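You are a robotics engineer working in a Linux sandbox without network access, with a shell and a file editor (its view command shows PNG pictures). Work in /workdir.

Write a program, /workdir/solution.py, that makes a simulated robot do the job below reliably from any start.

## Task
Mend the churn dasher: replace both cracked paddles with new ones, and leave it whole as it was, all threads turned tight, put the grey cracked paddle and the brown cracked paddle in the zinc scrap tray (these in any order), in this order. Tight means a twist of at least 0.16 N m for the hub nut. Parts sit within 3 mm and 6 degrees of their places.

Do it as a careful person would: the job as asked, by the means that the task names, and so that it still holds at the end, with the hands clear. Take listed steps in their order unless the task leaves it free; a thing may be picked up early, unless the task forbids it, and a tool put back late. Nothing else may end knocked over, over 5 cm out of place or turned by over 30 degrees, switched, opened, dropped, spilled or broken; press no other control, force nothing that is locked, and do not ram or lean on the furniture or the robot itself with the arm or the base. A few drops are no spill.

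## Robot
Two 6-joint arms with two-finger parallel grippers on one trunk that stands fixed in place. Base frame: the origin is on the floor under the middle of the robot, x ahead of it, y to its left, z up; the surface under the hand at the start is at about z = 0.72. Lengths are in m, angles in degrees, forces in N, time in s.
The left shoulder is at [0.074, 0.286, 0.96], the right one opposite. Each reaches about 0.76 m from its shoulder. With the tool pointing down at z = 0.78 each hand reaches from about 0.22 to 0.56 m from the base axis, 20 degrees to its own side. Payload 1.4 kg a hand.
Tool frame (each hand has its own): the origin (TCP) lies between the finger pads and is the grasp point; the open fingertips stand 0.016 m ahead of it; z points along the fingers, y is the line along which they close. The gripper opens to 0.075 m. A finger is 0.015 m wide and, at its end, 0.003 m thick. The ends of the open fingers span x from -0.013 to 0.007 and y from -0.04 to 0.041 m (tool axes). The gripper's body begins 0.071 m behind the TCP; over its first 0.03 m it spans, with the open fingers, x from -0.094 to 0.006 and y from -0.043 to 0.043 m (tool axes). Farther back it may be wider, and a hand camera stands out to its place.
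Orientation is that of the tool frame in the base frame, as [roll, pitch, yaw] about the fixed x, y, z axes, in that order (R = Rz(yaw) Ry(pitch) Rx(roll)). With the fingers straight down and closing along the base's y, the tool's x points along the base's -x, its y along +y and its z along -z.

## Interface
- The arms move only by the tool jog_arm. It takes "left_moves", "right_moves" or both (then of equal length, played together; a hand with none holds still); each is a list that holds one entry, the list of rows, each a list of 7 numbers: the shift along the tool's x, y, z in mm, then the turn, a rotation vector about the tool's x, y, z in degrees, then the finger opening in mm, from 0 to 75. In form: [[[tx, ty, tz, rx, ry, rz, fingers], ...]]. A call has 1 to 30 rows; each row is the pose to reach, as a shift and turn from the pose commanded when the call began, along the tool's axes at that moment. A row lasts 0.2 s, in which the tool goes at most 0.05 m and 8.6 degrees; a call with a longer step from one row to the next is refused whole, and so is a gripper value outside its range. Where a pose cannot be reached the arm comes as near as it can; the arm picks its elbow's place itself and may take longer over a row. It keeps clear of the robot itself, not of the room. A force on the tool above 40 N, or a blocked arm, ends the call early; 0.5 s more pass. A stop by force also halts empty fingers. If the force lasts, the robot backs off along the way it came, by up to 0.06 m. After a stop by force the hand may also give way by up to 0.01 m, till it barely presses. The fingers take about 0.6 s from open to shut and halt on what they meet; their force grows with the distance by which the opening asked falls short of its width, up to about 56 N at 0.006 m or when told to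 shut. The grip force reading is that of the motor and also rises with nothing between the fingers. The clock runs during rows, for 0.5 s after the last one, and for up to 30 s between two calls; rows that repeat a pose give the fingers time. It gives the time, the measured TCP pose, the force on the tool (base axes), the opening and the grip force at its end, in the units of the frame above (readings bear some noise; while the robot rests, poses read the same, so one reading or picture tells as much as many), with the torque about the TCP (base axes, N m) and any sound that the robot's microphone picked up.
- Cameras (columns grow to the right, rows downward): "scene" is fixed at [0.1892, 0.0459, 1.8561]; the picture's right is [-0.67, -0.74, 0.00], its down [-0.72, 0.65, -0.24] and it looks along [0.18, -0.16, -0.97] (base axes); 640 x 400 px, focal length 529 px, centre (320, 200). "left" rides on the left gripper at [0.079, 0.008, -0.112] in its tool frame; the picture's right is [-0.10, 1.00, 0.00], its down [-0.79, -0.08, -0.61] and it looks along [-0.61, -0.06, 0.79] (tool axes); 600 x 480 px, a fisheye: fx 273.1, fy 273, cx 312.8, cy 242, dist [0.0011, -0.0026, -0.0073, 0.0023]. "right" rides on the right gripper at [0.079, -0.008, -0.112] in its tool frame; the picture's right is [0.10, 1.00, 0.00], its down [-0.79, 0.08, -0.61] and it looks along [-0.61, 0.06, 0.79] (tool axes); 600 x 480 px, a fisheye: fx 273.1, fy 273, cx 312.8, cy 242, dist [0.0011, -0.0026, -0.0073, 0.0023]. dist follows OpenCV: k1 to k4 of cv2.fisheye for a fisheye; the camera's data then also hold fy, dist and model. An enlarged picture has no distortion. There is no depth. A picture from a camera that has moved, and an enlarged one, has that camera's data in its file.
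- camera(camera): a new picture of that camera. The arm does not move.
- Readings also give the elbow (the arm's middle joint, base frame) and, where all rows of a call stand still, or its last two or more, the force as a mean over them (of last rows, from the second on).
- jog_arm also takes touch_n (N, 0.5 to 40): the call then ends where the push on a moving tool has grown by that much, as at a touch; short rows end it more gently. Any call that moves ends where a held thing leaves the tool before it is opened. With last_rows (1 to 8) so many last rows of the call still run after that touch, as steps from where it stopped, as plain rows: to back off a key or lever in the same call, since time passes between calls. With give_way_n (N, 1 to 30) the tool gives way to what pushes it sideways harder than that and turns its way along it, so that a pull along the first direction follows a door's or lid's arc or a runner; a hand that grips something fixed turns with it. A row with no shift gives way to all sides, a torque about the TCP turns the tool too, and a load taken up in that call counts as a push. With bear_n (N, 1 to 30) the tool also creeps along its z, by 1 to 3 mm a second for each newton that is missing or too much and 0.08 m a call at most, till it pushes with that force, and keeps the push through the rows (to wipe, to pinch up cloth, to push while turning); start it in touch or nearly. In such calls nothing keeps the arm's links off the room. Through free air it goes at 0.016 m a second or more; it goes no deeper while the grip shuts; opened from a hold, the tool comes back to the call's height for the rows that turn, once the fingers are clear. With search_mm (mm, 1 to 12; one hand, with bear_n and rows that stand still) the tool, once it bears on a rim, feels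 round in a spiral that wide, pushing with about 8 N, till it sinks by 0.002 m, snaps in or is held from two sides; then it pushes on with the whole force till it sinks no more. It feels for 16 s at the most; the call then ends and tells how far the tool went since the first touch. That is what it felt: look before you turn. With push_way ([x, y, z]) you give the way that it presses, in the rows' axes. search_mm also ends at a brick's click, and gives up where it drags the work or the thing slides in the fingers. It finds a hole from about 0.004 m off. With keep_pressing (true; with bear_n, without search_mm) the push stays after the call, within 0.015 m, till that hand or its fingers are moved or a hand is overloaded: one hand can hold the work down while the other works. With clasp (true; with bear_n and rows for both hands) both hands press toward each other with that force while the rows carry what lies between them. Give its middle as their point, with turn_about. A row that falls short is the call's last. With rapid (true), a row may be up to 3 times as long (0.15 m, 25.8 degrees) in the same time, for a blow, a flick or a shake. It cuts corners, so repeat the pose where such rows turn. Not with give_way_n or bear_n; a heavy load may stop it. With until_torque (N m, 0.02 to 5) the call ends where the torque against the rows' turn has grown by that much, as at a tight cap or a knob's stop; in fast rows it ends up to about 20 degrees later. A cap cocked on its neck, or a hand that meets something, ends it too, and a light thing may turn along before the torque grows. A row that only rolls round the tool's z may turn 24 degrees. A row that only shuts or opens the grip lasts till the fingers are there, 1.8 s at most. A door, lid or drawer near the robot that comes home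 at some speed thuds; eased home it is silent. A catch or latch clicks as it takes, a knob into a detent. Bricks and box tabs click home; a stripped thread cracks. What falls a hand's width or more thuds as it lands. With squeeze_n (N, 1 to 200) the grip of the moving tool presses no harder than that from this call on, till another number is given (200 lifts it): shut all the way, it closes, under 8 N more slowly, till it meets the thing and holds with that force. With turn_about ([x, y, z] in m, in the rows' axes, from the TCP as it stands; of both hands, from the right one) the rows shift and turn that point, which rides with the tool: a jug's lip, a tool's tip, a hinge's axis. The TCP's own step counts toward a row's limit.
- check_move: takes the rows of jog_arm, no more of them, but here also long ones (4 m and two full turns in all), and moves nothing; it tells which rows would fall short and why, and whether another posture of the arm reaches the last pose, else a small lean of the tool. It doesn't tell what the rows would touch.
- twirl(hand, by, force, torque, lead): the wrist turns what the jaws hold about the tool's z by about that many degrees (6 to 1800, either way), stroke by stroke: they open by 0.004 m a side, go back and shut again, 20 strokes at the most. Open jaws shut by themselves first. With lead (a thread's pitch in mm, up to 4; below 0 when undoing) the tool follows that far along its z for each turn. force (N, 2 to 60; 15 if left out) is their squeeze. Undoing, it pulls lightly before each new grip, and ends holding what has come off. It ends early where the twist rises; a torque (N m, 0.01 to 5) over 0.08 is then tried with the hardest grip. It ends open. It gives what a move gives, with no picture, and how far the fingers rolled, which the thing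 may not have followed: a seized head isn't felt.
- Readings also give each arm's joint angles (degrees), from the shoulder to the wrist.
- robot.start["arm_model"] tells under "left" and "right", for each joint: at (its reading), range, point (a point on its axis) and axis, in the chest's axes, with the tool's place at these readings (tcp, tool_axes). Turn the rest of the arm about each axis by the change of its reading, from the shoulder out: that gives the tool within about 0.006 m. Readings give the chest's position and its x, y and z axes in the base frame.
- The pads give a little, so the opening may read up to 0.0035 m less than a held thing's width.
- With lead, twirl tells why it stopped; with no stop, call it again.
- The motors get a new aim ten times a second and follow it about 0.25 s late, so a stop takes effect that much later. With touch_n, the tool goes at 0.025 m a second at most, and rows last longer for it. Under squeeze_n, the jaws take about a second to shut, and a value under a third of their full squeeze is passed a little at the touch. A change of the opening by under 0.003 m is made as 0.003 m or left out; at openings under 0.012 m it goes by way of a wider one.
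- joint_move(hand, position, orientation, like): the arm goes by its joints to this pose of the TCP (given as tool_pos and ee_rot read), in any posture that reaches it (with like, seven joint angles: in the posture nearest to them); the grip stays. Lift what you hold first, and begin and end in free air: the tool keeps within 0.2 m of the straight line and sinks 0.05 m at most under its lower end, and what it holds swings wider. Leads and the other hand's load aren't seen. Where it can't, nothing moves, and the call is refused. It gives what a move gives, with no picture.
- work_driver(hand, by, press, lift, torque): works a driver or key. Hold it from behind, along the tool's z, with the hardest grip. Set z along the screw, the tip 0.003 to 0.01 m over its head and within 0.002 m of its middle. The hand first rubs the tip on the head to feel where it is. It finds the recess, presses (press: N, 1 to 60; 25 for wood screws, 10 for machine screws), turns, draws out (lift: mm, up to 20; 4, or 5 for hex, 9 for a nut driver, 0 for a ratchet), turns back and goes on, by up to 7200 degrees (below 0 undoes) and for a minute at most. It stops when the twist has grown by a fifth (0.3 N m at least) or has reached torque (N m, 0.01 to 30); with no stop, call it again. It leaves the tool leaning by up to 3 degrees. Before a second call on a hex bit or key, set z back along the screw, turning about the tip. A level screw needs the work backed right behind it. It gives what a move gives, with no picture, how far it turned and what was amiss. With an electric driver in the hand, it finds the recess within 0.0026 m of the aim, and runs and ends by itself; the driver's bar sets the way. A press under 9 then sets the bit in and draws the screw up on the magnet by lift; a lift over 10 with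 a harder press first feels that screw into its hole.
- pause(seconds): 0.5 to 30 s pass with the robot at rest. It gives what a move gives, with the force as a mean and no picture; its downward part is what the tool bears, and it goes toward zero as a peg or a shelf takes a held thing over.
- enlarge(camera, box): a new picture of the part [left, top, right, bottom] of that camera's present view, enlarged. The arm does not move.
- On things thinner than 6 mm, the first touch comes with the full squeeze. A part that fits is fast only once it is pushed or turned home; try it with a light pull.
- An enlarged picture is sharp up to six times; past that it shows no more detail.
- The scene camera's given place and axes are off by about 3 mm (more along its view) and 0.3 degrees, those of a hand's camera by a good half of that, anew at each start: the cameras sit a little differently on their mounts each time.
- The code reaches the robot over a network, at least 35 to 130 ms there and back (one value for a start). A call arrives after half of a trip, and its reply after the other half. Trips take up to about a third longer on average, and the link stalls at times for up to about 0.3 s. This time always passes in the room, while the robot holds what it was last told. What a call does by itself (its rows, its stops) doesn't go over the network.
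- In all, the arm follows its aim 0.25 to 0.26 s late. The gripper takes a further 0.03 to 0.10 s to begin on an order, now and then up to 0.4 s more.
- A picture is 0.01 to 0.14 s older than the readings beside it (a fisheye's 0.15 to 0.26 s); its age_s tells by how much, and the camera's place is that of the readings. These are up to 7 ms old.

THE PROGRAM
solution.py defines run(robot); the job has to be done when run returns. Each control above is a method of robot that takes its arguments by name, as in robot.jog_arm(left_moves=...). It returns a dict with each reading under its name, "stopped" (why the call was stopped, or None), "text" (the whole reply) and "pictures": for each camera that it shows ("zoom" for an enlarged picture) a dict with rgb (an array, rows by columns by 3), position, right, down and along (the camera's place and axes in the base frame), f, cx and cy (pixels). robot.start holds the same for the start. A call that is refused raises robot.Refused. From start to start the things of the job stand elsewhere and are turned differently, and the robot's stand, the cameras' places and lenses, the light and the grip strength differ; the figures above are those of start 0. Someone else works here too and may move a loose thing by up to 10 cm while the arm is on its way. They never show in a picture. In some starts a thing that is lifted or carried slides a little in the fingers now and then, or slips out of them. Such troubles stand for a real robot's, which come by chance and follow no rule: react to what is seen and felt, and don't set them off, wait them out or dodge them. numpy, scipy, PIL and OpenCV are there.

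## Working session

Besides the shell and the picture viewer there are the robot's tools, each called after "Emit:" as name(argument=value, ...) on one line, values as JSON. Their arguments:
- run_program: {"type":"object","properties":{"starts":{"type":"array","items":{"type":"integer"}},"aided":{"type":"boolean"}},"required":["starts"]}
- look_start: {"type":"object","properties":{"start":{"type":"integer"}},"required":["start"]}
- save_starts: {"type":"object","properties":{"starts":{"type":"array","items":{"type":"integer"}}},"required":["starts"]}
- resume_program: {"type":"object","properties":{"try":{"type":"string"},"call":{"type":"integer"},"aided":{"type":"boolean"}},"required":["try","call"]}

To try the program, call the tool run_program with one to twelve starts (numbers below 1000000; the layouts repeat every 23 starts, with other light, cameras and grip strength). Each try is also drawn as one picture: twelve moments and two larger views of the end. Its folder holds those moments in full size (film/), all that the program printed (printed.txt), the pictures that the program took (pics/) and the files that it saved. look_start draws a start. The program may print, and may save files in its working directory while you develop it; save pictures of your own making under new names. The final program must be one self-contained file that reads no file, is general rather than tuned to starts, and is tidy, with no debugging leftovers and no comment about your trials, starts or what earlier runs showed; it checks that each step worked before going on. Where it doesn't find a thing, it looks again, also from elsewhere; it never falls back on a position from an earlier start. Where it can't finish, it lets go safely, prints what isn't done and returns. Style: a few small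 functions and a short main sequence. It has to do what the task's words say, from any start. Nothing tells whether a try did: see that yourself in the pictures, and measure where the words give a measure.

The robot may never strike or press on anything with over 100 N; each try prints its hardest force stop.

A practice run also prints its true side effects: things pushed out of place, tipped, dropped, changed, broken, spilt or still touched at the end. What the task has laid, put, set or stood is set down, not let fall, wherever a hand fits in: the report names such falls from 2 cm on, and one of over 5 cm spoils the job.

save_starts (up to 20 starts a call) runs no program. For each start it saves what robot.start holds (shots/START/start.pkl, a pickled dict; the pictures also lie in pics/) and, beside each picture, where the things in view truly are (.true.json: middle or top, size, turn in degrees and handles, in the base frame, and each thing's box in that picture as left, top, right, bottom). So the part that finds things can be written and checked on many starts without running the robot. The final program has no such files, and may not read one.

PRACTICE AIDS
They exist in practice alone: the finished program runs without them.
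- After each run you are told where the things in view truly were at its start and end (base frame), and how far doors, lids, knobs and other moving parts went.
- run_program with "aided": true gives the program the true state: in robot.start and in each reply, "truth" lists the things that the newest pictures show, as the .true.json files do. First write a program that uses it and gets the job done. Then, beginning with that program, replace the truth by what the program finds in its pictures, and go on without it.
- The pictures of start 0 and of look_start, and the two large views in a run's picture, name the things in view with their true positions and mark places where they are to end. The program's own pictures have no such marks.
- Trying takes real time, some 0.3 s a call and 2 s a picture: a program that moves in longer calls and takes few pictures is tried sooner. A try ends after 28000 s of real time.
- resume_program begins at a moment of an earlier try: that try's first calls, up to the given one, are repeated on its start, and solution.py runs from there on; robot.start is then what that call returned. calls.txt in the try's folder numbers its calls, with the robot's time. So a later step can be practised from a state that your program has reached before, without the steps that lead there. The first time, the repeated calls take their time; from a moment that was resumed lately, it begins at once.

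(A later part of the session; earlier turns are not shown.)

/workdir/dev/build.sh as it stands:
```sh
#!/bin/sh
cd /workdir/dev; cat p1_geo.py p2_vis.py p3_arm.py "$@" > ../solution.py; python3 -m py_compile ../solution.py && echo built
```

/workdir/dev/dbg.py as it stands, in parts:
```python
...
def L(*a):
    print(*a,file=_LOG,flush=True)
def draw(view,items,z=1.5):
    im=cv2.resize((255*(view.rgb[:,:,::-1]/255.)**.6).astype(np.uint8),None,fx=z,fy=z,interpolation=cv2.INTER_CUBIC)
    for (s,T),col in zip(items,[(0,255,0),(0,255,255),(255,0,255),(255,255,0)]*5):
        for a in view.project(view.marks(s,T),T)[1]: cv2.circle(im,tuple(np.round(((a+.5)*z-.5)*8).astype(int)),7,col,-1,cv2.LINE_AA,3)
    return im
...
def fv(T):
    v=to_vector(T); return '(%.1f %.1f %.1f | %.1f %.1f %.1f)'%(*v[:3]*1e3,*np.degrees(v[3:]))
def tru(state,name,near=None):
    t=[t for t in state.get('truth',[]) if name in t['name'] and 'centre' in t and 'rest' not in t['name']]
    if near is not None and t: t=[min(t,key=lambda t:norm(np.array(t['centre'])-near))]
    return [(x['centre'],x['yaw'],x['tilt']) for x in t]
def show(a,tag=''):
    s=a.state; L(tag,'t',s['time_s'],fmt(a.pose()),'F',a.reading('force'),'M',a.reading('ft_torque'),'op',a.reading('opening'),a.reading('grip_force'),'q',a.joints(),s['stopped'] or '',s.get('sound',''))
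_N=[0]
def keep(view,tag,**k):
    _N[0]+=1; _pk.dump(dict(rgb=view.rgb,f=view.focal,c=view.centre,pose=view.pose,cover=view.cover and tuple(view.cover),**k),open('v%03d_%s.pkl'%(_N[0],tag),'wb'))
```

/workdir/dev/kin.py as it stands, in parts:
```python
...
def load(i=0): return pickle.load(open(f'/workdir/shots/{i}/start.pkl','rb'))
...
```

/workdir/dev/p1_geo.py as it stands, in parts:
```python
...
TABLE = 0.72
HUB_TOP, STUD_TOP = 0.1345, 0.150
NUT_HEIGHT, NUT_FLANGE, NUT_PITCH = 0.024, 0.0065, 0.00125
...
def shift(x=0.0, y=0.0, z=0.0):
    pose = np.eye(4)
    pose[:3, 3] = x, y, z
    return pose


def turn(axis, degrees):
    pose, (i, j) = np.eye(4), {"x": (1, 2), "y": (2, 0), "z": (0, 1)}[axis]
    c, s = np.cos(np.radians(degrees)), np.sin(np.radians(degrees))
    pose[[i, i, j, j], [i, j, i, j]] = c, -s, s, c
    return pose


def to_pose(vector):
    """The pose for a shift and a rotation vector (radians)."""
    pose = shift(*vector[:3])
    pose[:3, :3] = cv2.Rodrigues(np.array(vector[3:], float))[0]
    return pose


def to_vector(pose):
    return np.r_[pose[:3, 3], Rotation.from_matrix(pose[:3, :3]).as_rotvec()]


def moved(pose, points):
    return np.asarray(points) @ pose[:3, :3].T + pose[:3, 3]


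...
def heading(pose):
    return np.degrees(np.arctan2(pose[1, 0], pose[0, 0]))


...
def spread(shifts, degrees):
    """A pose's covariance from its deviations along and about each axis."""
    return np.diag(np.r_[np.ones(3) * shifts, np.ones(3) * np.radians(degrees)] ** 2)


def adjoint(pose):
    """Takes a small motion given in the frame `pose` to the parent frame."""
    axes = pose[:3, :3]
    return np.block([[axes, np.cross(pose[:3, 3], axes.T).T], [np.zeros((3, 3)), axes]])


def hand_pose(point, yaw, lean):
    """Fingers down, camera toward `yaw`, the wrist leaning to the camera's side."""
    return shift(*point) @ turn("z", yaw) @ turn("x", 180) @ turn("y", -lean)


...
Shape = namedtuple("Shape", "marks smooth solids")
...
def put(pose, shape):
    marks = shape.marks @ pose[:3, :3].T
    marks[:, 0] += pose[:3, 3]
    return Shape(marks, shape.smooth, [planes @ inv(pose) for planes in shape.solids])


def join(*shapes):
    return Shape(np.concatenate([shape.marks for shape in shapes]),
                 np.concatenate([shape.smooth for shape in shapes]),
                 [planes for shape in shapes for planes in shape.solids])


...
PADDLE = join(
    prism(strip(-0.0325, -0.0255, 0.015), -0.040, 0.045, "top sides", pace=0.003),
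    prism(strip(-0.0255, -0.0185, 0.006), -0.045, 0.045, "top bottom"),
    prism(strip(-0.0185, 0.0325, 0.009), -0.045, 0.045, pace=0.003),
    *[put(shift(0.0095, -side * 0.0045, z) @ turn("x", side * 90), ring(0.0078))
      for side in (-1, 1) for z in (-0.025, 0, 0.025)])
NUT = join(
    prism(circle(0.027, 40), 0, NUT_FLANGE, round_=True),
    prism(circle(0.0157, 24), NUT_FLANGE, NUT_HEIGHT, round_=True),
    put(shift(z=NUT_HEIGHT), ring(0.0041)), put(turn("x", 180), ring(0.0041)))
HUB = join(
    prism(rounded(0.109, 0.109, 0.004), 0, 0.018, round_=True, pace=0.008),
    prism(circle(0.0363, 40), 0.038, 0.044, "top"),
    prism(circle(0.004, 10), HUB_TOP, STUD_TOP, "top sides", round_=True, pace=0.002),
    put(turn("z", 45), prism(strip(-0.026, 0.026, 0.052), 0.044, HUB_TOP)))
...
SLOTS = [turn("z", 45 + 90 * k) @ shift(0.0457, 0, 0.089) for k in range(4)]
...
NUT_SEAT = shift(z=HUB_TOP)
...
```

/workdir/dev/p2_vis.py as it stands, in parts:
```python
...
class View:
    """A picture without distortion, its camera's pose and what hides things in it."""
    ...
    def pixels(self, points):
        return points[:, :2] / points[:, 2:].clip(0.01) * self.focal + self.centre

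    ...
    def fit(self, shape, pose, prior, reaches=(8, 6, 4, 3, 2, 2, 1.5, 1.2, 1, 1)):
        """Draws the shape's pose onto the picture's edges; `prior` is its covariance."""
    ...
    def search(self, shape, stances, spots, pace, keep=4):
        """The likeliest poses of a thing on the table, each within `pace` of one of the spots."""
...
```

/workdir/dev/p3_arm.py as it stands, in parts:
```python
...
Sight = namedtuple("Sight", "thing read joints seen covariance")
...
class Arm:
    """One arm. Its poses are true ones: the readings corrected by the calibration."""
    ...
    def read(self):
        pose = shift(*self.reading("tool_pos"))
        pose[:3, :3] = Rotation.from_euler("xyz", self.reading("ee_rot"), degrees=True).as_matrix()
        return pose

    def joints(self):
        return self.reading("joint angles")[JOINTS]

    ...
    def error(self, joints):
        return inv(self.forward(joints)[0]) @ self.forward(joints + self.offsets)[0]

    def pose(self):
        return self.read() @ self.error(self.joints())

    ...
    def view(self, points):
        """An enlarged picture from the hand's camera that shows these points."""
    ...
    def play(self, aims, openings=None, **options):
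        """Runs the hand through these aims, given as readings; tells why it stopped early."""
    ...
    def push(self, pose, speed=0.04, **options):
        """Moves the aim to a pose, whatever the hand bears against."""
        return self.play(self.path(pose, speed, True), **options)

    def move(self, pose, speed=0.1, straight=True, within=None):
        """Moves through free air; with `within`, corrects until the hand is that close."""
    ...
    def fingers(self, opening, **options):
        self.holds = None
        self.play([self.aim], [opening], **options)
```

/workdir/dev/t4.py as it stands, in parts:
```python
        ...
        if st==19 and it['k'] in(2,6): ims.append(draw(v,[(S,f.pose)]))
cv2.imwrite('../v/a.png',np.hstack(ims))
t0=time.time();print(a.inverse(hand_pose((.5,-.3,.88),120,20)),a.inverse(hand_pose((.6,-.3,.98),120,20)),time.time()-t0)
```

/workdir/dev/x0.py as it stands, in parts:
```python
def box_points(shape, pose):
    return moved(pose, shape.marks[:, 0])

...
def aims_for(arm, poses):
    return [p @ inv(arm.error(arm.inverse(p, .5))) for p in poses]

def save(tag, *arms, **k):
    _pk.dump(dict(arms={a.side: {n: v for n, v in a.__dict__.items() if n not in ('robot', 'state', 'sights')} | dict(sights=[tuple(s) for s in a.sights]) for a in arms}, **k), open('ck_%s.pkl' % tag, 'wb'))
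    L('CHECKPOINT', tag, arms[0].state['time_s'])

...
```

View /workdir/v/m.png

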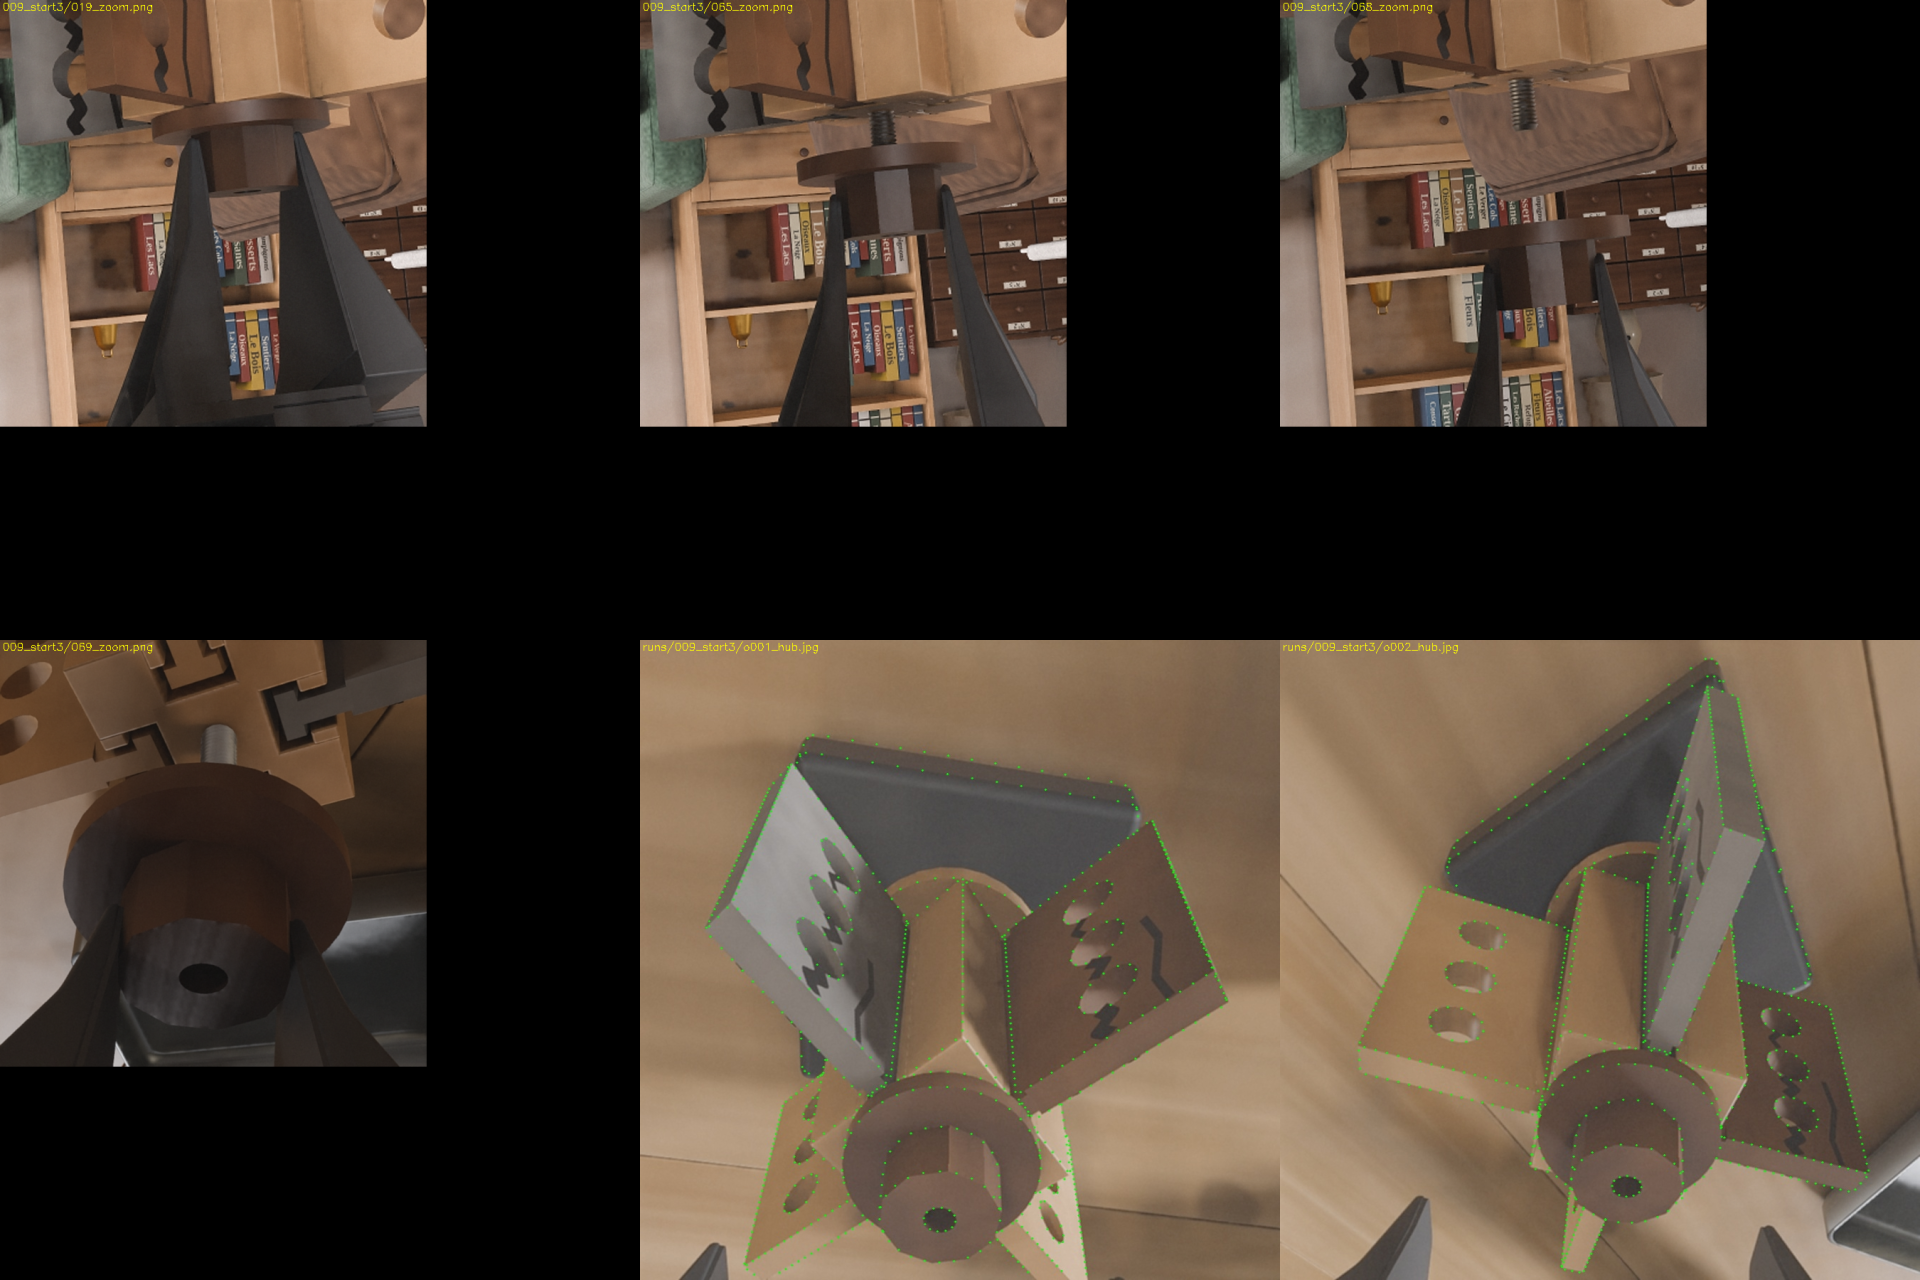

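```bash
cd /workdir/dev; cat > t5.py <<'E'
exec(open('p1_geo.py').read()+open('p2_vis.py').read()+open('p3_arm.py').read()+open('dbg.py').read())
import pickle,time,types
from scipy.optimize import least_squares
items,g=pickle.load(open('items2.pkl','rb'))
for st in (1,6,11,13,19,21):
    start=pickle.load(open(f'../shots/{st}/start.pkl','rb'));robot=types.SimpleNamespace(start=start);state=dict(start)
    for h in ('right','left'):
        a=Arm(robot,h,state);S=[]
        for it in items:
            if it['st']!=st or it['cam']!=h: continue
            state.update(it['read']);S.append((a.read(),a.joints(),it['M'],it['W']))
        def res(v,mode):
            a.offsets=v[:6];m=a.given_mount@to_pose(v[6:12]);r=[]
            for T,q,M,W in S:
                E=a.error(q) if mode==0 else to_pose(np.r_[v[:3]*1e-3,np.radians(v[3:6])])
                gp=to_vector(inv(T@E@m)@W@inv(M)); r+=list(gp[:3]/1e-3)+list(np.degrees(gp[3:])/.25)
            return np.r_[r,v[:6]/4,v[6:9]/.0015,v[9:12]/np.radians(.2)]
        for mode in (0,1):
            o=least_squares(res,np.zeros(12),args=(mode,),x_scale=np.r_[[1]*6,[1e-3]*6]);res(o.x,mode)
            r=o.fun[:-12].reshape(-1,6)
            print(st,h,mode,o.x[:6].round(1),(o.x[6:9]*1e3).round(1),np.degrees(o.x[9:]).round(2),'rms',np.sqrt((r**2).mean(0)).round(1), [ (to_vector(a.error(s[1]))[:3]*1e3).round(0).tolist() for s in S[:7:2]] if mode==0 else '')
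E
python3 t5.py
```

```text
1 right 0 [-0.7 -0.5  0.1  0.2 -1.7 -0.8] [ 1.6  0.5 -2.3] [0.2  0.16 0.04] rms [0.2 0.9 0.6 0.6 0.8 0.6] [[0.0, -0.0, -3.0], [-1.0, 0.0, -3.0], [-1.0, 0.0, -2.0], [-0.0, -1.0, -3.0]]
1 right 1 [ 1.4  1.5 -3.9 -1.   0.1 -0.2] [ 0.2  0.2 -0.5] [-0.01  0.01  0.  ] rms [1.8 2.6 0.4 4.5 2.3 2. ] 
1 left 0 [ -5.3  27.5 -22.3 -16.5  -6.2 -10.9] [80.3 47.5 42.5] [-3.3   0.89 -1.77] rms [34.6 31.9 20.9 11.4 17.4 17.2] [[-46.0, 123.0, 111.0]]
1 left 1 [-149.9  138.7  102.2    1.   -16.6    4.9] [20.9  7.5 23.3] [-0.36  0.86  0.02] rms [4.6 2.5 5.3 4.  3.3 1.3] 
6 right 0 [-0.  -1.   0.8 -0.5 -1.2 -5.4] [-1.   1.1 -1.1] [ 0.18 -0.03  0.01] rms [0.6 1.1 0.6 0.2 0.8 0.4] [[-0.0, -1.0, -4.0], [-3.0, -2.0, -3.0], [-1.0, -1.0, -3.0], [2.0, -4.0, -5.0]]
6 right 1 [-0.6 -3.  -4.3 -0.7 -0.2 -5.3] [-0.4  0.4 -0.5] [-0.02 -0.01 -0.01] rms [1.4 0.6 1.9 3.2 2.5 2.2] 
6 left 0 [  4.7  27.1 -39.4  -1.1  15.2  38.4] [-105.4   98.5  108.3] [-1.04  0.97  3.32] rms [32.8 36.  26.3 13.8 19.5 20.6] [[-105.0, -21.0, 72.0]]
6 left 1 [-213.3 -164.1   91.7   -6.8  -20.4  -33.4] [-21.3  17.9  28.7] [-0.84 -0.83 -0.08] rms [4.7 4.4 6.5 3.8 3.1 1.6] 
11 right 0 [-0.7 -5.8  6.2 -5.4 -2.4 -3.3] [ 1.8 -7.8  2.8] [0.73 0.12 0.  ] rms [2.4 3.3 1.3 2.2 3.2 3. ] [[-4.0, -1.0, -16.0], [-7.0, -1.0, -17.0], [-4.0, -1.0, -18.0], [-3.0, 4.0, -21.0]]
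11 right 1 [ 1.2 -0.3 -7.7 -1.3 -2.1 -2.9] [ 0.   0.6 -0.9] [-0.03  0.01 -0.  ] rms [ 3.9  6.8  2.6  7.5 10.9 12.8] 
11 left 0 [  0.9  30.5 -49.1  13.   16.2  56.8] [-85.9  55.2  81.8] [-0.64  1.24  4.87] rms [35.4 34.9 19.1 18.8 14.4 16.9] [[-133.0, -28.0, 54.0]]
11 left 1 [-173.3 -156.8   77.2   -7.1  -21.1  -51.7] [-17.9  14.5  25.9] [-0.71 -0.64 -0.13] rms [4.8 3.4 5.9 2.2 4.2 5.2] 
13 right 0 [ 0.7 -0.9  1.1 -0.8  2.   2.7] [-1.1  0.4  1.3] [0.19 0.   0.06] rms [0.7 0.8 0.3 0.3 0.8 0.6] [[-0.0, 1.0, -2.0], [1.0, 2.0, -2.0], [-0.0, 0.0, -3.0], [-1.0, 2.0, -2.0]]
13 right 1 [-1.1  0.3 -1.1  0.7 -0.6  2.3] [ 0.   0.2 -0. ] [-0.01 -0.    0.  ] rms [2.2 2.6 0.5 4.9 3.7 2.8] 
13 left 0 [ -7.3  15.4  13.6 -43.2   0.9   6. ] [35.6  2.8  3. ] [-3.57  1.06 -0.11] rms [ 8.4 11.6 11.  12.  15.7 17.6] [[-2.0, 59.0, 107.0]]
13 left 1 [-45.2  66.1  87.8  -1.3 -19.6 -14.1] [10.2 -3.5 12.8] [ 0.07  0.45 -0.  ] rms [2.4 1.5 2.9 0.9 1.4 0. ] 
19 right 0 [-0.3  0.4 -1.   1.6  0.3  2.8] [ 2.3 -1.6 -4.3] [0.25 0.22 0.07] rms [1.1 0.6 0.7 0.5 0.6 0.3] [[1.0, -1.0, -2.0], [2.0, 1.0, -2.0], [-0.0, -1.0, 0.0], [-4.0, 0.0, -1.0]]
19 right 1 [ 4.4  2.6 -2.8  0.2  0.9  2.9] [ 0.4 -0.2 -0.7] [0.01 0.01 0.01] rms [1.4 1.1 1.8 2.3 1.3 2.3] 
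19 left 0 [  6.6  29.3 -36.9  -4.9   7.3  32.7] [-75.9  71.6  72.9] [-3.17  0.48  2.96] rms [46.8 34.9 20.3 15.7 16.2 19.7] [[-129.0, -11.0, 100.0]]
19 left 1 [-200.9 -139.7   93.2   -3.   -17.9  -23.9] [-17.9  16.5  27.6] [-0.77 -0.69 -0.08] rms [3.9 4.2 6.4 3.5 2.3 1.6] 
21 right 0 [-0.8 -0.2  0.   0.5 -1.   4.2] [ 1.3  1.2 -1.1] [0.36 0.24 0.13] rms [0.7 0.8 0.6 0.8 1.  0.2] [[1.0, 0.0, -1.0], [2.0, 2.0, -2.0], [1.0, 0.0, -0.0], [-4.0, 2.0, -1.0]]
21 right 1 [ 0.7  3.  -1.9 -0.5  0.8  4.8] [ 0.4  0.1 -0.3] [-0.    0.01  0.01] rms [2.3 2.8 1.8 2.6 0.9 1.3] 
21 left 0 [-12.1  25.4 -10.2 -27.3  -4.1   6.4] [100.5  38.3  25.6] [-3.32  2.4  -1.26] rms [32.3 32.9 30.8 11.1 16.5 17.6] [[-32.0, 127.0, 119.0]]
21 left 1 [-136.7  167.2  107.2    0.3  -16.4  -20.3] [27.3  4.2 19.7] [-0.25  1.19 -0.01] rms [6.1 1.1 4.6 2.7 3.7 0.8] 
```

```bash
cd /workdir/dev; cat > t5.py <<'E'
exec(open('p1_geo.py').read()+open('p2_vis.py').read()+open('p3_arm.py').read()+open('dbg.py').read())
import pickle,time,types
from scipy.optimize import least_squares
items,g=pickle.load(open('items2.pkl','rb'))
D=join(HUB,put(NUT_SEAT,NUT),*[put(s,PADDLE) for s in SLOTS])
for st in (1,6,11,13,19,21):
    start=pickle.load(open(f'../shots/{st}/start.pkl','rb'));robot=types.SimpleNamespace(start=start);state=dict(start)
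    for h in ('right',):
        a=Arm(robot,h,state);S=[]
        for it in items:
            if it['st']!=st or it['cam']!=h: continue
            state.update(it['read']);W=it['W']
            v=View(it['p'],a.pose()@a.mount)
            A=adjoint(inv(W)@a.pose());pr=A@spread(.005,4)@A.T
            c=v.search(D,[turn('z',heading(W)+d) for d in(-8,-4,0,4,8)],[W[:2,3]],.05,keep=6)
            f=max((v.fit(D,p,pr) for p in c+[v.pose@it['M']]),key=lambda f:f.score)
            if f.score>.5: S.append((a.read(),a.joints(),inv(v.pose)@f.pose,W))
        def res(v,mode):
            a.offsets=v[:6];m=a.given_mount@to_pose(v[6:12]);r=[]
            for T,q,M,W in S:
                E=a.error(q)
                if mode: E[:3,3]=0; E=inv(T)@shift(*v[12:])@T@E
                gp=to_vector(inv(T@E)@W@inv(M)@inv(m)); r+=list(gp[:3]/1e-3)+list(np.degrees(gp[3:])/.25)
            return np.r_[r,v[:6]/4,v[6:9]/.0015,v[9:12]/np.radians(.2),v[12:]/.004]
        for mode in (0,1):
            o=least_squares(res,np.zeros(15),args=(mode,),x_scale=np.r_[[1]*6,[1e-3]*9]);res(o.x,mode)
            r=o.fun[:-15].reshape(-1,6)
            print(st,len(S),mode,o.x[:6].round(1),(o.x[6:9]*1e3).round(1),np.degrees(o.x[9:12]).round(2),'rms',np.sqrt((r**2).mean(0)).round(1), [ (s[0][:3,:3]@to_vector(a.error(s[1]))[:3]*1e3).round(0).tolist() for s in S[:7:2]] if mode==0 else (o.x[12:]*1e3).round(1))
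E
python3 t5.py
```

```text
1 7 0 [-0.7 -0.4  0.1  0.1 -1.7 -0.8] [ 1.7  0.7 -1.6] [0.31 0.18 0.06] rms [0.6 0.4 0.6 0.5 0.6 0.8] [[-1.0, -0.0, 2.0], [0.0, 0.0, 2.0], [-0.0, 0.0, 2.0], [-1.0, 0.0, 3.0]]
1 7 1 [-0.4 -0.1 -0.1 -0.1 -1.7 -0.5] [ 1.5  0.2 -1.4] [0.32 0.1  0.03] rms [0.7 0.5 0.4 0.5 0.6 0.8] [-0.6  0.2  2.5]
6 7 0 [-0.1 -0.9  0.7 -0.6 -1.2 -5.4] [-1.   1.3 -0.5] [ 0.27 -0.03  0.01] rms [0.7 0.5 0.8 0.7 0.4 0.5] [[-1.0, -1.0, 3.0], [3.0, 0.0, 3.0], [-1.0, -1.0, 3.0], [-4.0, 3.0, 4.0]]
6 7 1 [-0.3 -0.3 -0.3 -0.3 -1.2 -5.6] [-4.7  0.5 -0.8] [ 0.27 -0.06  0.08] rms [0.6 0.6 0.8 0.6 0.3 0.5] [-0.5  2.9  3.4]
11 7 0 [-0.7 -5.6  6.4 -5.6 -2.3 -3.3] [ 1.8 -6.7  3.1] [0.83 0.16 0.03] rms [3.3 1.  2.6 4.5 1.9 0.6] [[-1.0, -1.0, 15.0], [1.0, -0.0, 16.0], [-10.0, -1.0, 14.0], [5.0, 1.0, 19.0]]
11 7 1 [-0.9 -1.7 -1.7 -1.7 -2.3 -3.6] [-0.6 -0.4 -4.2] [0.87 0.14 0.12] rms [2.4 2.7 4.  4.2 2.3 0.6] [2.5 1.5 7.3]
13 7 0 [ 0.7 -0.8  1.  -0.9  2.   2.7] [-1.2  0.8  2. ] [0.31 0.01 0.07] rms [0.7 0.8 0.5 0.6 0.5 0.8] [[0.0, 1.0, 1.0], [-2.0, 1.0, 1.0], [-1.0, 0.0, 2.0], [3.0, -0.0, 1.0]]
13 7 1 [ 0.4 -0.2 -0.2 -0.2  2.   2.5] [0.4 1.3 1.6] [0.31 0.09 0.07] rms [0.6 1.1 0.8 0.5 0.5 0.8] [ 0.1 -0.6  1. ]
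19 7 0 [-0.3  0.5 -1.   1.5  0.3  2.8] [ 2.4 -1.3 -3.4] [0.41 0.24 0.08] rms [0.6 1.2 0.4 0.5 0.7 0.5] [[-1.0, -1.0, 1.0], [-2.0, -1.0, 1.0], [1.0, -1.0, -0.0], [1.0, -4.0, 1.0]]
19 7 1 [-0.1  0.4  0.4  0.4  0.3  2.9] [ 4.4 -2.1 -2.8] [0.4  0.24 0.05] rms [0.6 1.  0.8 0.6 0.6 0.5] [-0.5 -3.2  1.5]
21 7 0 [-0.9 -0.1  0.   0.3 -1.   4.1] [ 1.4  1.4 -0.6] [0.46 0.27 0.15] rms [0.5 0.9 0.5 0.7 0.8 0.6] [[-0.0, -0.0, 0.0], [-3.0, -1.0, 0.0], [-0.0, 0.0, -1.0], [3.0, -4.0, 1.0]]
21 7 1 [-0.7  0.1  0.1  0.1 -0.9  4.3] [ 4.5  0.8 -0.1] [0.45 0.29 0.1 ] rms [0.6 0.8 0.5 0.7 0.8 0.6] [-0.4 -3.3  0.9]
```

```bash
cd /workdir; python3 -c "
import cv2,numpy as np
a=cv2.imread('runs/009_start3/pics/069_zoom.png');b=cv2.imread('runs/009_start3/pics/068_zoom.png')
a=cv2.resize(a[0:260,60:560],None,fx=3,fy=3,interpolation=cv2.INTER_CUBIC);b=cv2.resize(b[40:240,100:600],None,fx=3,fy=3,interpolation=cv2.INTER_CUBIC)
cv2.imwrite('v/a.png',(255*(np.vstack([a,b])/255.)**.7).astype(np.uint8))"; cut -c1-60 runs/009_start3/calls.txt | tail -12
```

```text
42 95.6 s jog_arm
43 98.2 s jog_arm
44 101.2 s jog_arm
45 103.2 s jog_arm
46 105.8 s jog_arm
47 108.8 s jog_arm
48 110.9 s jog_arm
49 113.5 s jog_arm
50 113.5 s enlarge
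51 115.2 s jog_arm
52 115.2 s enlarge
53 115.3 s enlarge
```

View /workdir/v/a.png

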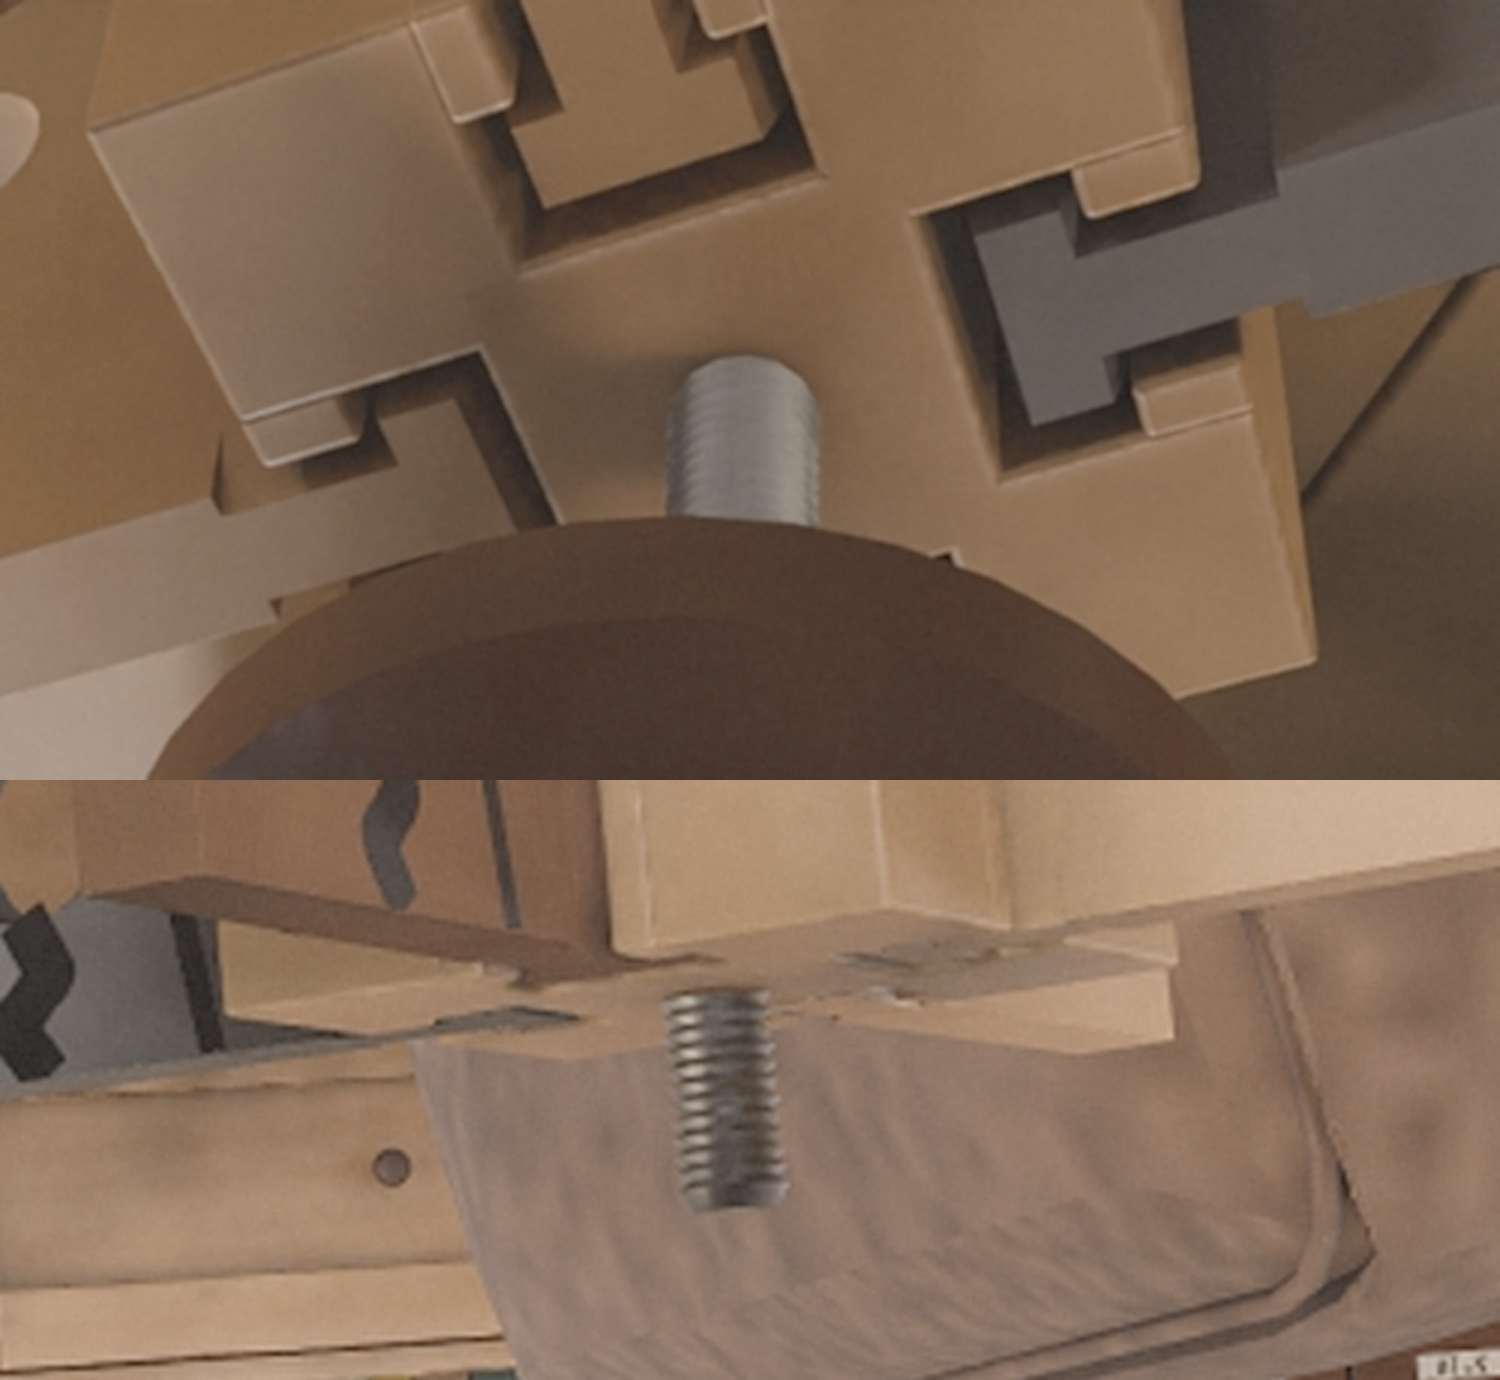

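```bash
cd /workdir/dev; cat > ld.py <<'E'
exec(open('/workdir/dev/p1_geo.py').read()+open('/workdir/dev/p2_vis.py').read()+open('/workdir/dev/p3_arm.py').read()+open('/workdir/dev/dbg.py').read())
import pickle,time,types,glob
def lv(path):
    d=pickle.load(open(path,'rb'));v=View(dict(rgb=d['rgb'],f=d['f'],cx=d['c'][0]+.5,cy=d['c'][1]+.5),d['pose'],d['cover'] and Shape(*d['cover']));return v,d
def ortho(v,T,half=.035,px=16,cx=0,cy=0):
    n=int(2*half*1000*px);g=(np.arange(n)+.5)/px/1000-half;X,Y=np.meshgrid(g+cx,cy-g)
    u=v.pixels(moved(inv(v.pose)@T,np.c_[X.ravel(),Y.ravel(),0*X.ravel()])).reshape(n,n,2).astype(np.float32)
    im=cv2.remap((255*(v.rgb[:,:,::-1]/255.)**.7).astype(np.uint8),u,None,cv2.INTER_CUBIC)
    for k in range(-100,101,5):
        p=int((k+(half-cx)*1000)*px);q=int(((half+cy)*1000-k)*px)
        for y in range(0,n,8): 
            if 0<=p<n: im[y,p]=(0,255,0)
            if 0<=q<n: im[q,y]=(0,255,0)
        cv2.putText(im,str(k),(p+2,12),0,.4,(0,255,255));cv2.putText(im,str(k),(2,q-2),0,.4,(0,255,255))
    return im
E
cat > t6.py <<'E'
exec(open('ld.py').read())
v,d=lv('../runs/009_start3/v007_held.pkl');ck=pickle.load(open('../runs/009_start3/ck_off.pkl','rb'));P=ck['P']
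S=join(HUB,*[put(s,PADDLE) for s in SLOTS])
f=v.fit(S,P,spread(.002,.5));print(f.score,fv(inv(P)@f.pose))
cv2.imwrite('../v/a.png',ortho(v,f.pose@turn('z',45)@shift(z=HUB_TOP)))
E
python3 t6.py
```

```text
0.2234328697021548 (-1.2 1.2 0.3 | -0.1 -0.2 -0.1)
```

View /workdir/v/a.png

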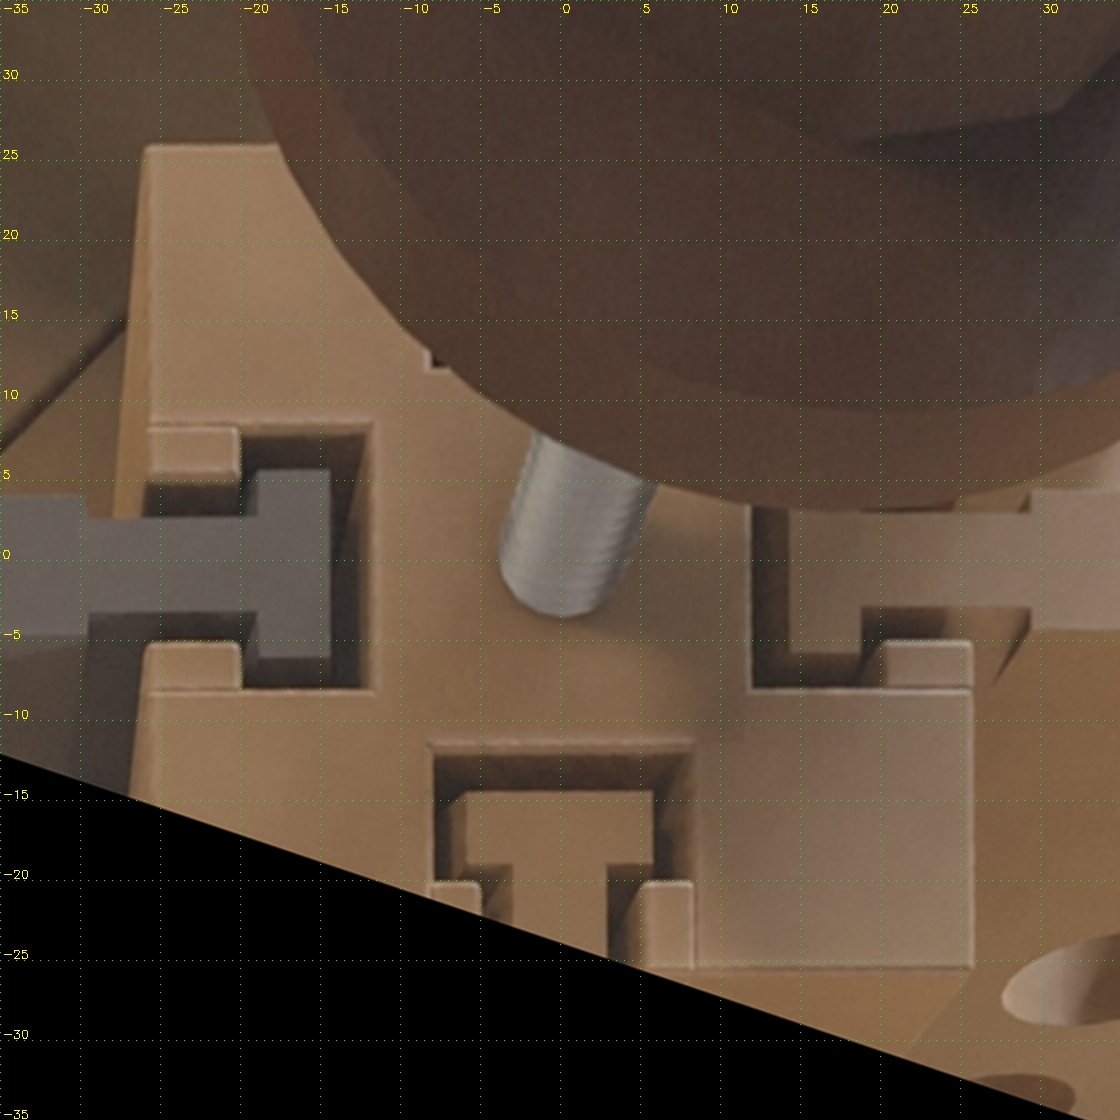

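```bash
cd /workdir/dev; cat > embed.py <<'E'
import sys,base64,pickle,zlib
d=pickle.load(open(sys.argv[1],'rb'))
for a in d['arms'].values(): a['lens']={k:(v if k!='rgb' else v.shape) for k,v in a['lens'].items()}
open('/workdir/dev/ck.py','w').write('''
import base64,zlib
CK=_pk.loads(zlib.decompress(base64.b64decode(%r)))
def restore(robot):
    state=dict(robot.start);arms=[]
    for s in ('left','right'):
        a=Arm.__new__(Arm);a.__dict__.update(CK['arms'][s]);a.robot,a.state=robot,state
        a.lens['rgb']=np.zeros(a.lens['rgb'],np.uint8);a.sights=[Sight(*x) for x in a.sights];arms.append(a)
    state.update(robot.pause(seconds=.5))
    for a in arms: a.aim=a.read()
    return state,*arms
'''%base64.b64encode(zlib.compress(pickle.dumps(d))))
E
python3 embed.py ../runs/009_start3/ck_off.pkl
cat > e7.py <<'E'

def inhand(arm, shape, grip, tag):
    v = arm.view(box_points(shape, arm.pose() @ grip))
    f = v.fit(shape, arm.pose() @ grip, spread(.003, 3), (24, 18, 12, 8, 6, 4, 3, 2, 2, 1.5, 1.5))
    keep(v, tag, fit=f.pose, hand=arm.pose()); cv2.imwrite('o%03d_%s.jpg' % (_N[0], tag), draw(v, [(shape, f.pose)]))
    L('inhand', round(f.score, 2), fv(inv(grip) @ inv(arm.pose()) @ f.pose))
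    return inv(arm.pose()) @ f.pose

def run(robot):
    state, Lf, R = restore(robot); P, mid, half = CK['P'], CK['mid'], CK['half']
    g0 = inv(hand_pose((0, 0, .0195), 0, 18) @ shift(z=-.007))
    g = inhand(R, NUT, g0, 'nut')
    def nutat(yaw, z, dx=0, dy=0): return shift(P[0, 3] + dx, P[1, 3] + dy, TABLE + z) @ turn('z', yaw)
    for dx, dy in ((.003, 0), (0, .002), (-.002, 0), (0, -.001), (0, 0)):
        y = mid + half if dx == dy == 0 else mid
        R.move(nutat(y, STUD_TOP + .012, dx, dy) @ inv(g), .05, False)
        R.move(nutat(y, STUD_TOP + .004, dx, dy) @ inv(g), .05, within=.0008)
        L('try', dx, dy, 'hover', fv(inv(nutat(y, STUD_TOP)) @ R.pose() @ g), tru(state, 'hub nut'))
        R.push(nutat(y, STUD_TOP - .018, dx, dy) @ inv(g), .03); show(R, ' pushed'); L('  at', fv(inv(nutat(y, STUD_TOP)) @ R.pose() @ g), tru(state, 'hub nut'))
        if dx == dy == 0: break
        R.push(nutat(y, STUD_TOP + .02, dx, dy) @ inv(g), .05); show(R, ' up'); L(tru(state, 'hub nut'))
        g = inhand(R, NUT, g, 'nut')
    def at(yaw, z): return nutat(yaw, z) @ inv(g0)
    z = HUB_TOP + .008; bias = np.zeros(3)
    yaws = np.linspace(mid + half, mid - half, 11)
    for k in range(14):
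        if k: R.aim = R.read(); R.fingers(0, squeeze_n=30)
        show(R, 'grip %d' % k)
        n0 = tru(state, 'hub nut')[0]
        ys = yaws if n0[0][2] > .8675 else np.linspace(mid + half, mid - half, 26)
        st = R.play(aims_for(R, [at(y, z - .006) for y in ys[1:]]), rapid=len(ys) < 20, until_torque=.25); show(R, ' turned'); L('  ', heading(R.pose()), tru(state, 'hub nut'))
        if st: L(state['text'][:600]); break
        z -= 2 * half / 360 * NUT_PITCH
        back = aims_for(R, [shift(*bias) @ at(y, z) for y in np.r_[yaws[::-1], yaws[0]]])
        R.play(back, [62] * len(back), rapid=True)
        e = R.pose()[:3, 3] - at(yaws[0], z)[:3, 3]; bias -= .7 * e; L('  back err', (e * 1e3).round(1), tru(state, 'hub nut')[0])
    save('tight', Lf, R, P=P, mid=mid, half=half, g0=g0)
    R.fingers(62); R.move(at(mid + 30, HUB_TOP), .1, within=.002); R.aim = R.read(); R.fingers(0, squeeze_n=60); show(R, 'regrip'); L(tru(state, 'hub nut'))
    for k in range(1, 14):
        R.play(aims_for(R, [at(mid + 30 - 3 * k, HUB_TOP)] * 2)); show(R, ' step %d' % (3 * k)); L('    ', round(heading(R.pose()), 1), tru(state, 'hub nut'), state.get('sounds'), [l for l in state['text'].split('\n') if 'sound' in l or 'heard' in l])
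    print(state.keys())
E
./build.sh dbg.py x0.py ck.py e7.py
```

```text
built
```

Emit:
resume_program(try="009_start3", call=53, aided=true)

```text
start 3: the program ran to its end; ended at 275 s after 91 calls; force stops 0; side effects: dasher nut is still touched; picture: runs/010_start3/film.png
truly, at the start (base frame, m): paddle middle [0.539, 0.236, 0.777], turned -23.0 degrees; paddle middle [0.487, -0.262, 0.809], turned -45.0 degrees; paddle middle [0.487, -0.198, 0.809], turned 45.0 degrees; paddle middle [0.516, 0.18, 0.777], turned -23.0 degrees; hub nut middle [0.455, -0.23, 0.866], turned -90.0 degrees; cracked paddle middle [0.423, -0.262, 0.809], turned -135.0 degrees; cracked paddle middle [0.423, -0.198, 0.809], turned 135.0 degrees; scrap tray top [0.315, -0.016, 0.724], turned -143.0 degrees; paddle rest middle [0.527, 0.208, 0.737], turned -113.0 degrees; dasher hub middle [0.455, -0.23, 0.795], turned -90.0 degrees
truly, at the end (base frame, m): paddle middle [0.539, 0.236, 0.777], turned -23.0 degrees; paddle middle [0.487, -0.262, 0.809], turned -45.0 degrees; paddle middle [0.487, -0.198, 0.809], turned 45.0 degrees; paddle middle [0.516, 0.18, 0.777], turned -23.0 degrees; hub nut middle [0.455, -0.23, 0.865], turned -95.0 degrees; cracked paddle middle [0.423, -0.262, 0.809], turned -135.0 degrees; cracked paddle middle [0.424, -0.198, 0.809], turned 135.0 degrees; scrap tray top [0.315, -0.016, 0.724], turned -143.0 degrees; dasher hub middle [0.455, -0.23, 0.795], turned -90.0 degrees; zinc scrap tray middle [0.315, -0.016, 0.735], turned -143.0 degrees; paddle rest middle [0.527, 0.208, 0.737], turned -113.0 degrees
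dict_keys(['stopped', 'text', 'time_s', 'left_tool_pos', 'left_ee_rot', 'left_force', 'left_ft_torque', 'left_opening', 'left_grip_force', 'left_joint angles', 'left_elbow', 'right_tool_pos', 'right_ee_rot', 'right_force', 'right_ft_torque', 'right_opening', 'right_grip_force', 'right_joint angles', 'right_elbow', 'chest position', 'chest axes', '4.04 times; it has an f, cx and cy of its own', 'truth', 'pictures', 'arm_model', 'left_mean force', 'right_mean force', "right joints allow a turn about the tool's z of", 'stopped in row 22 (right hand)'])
```

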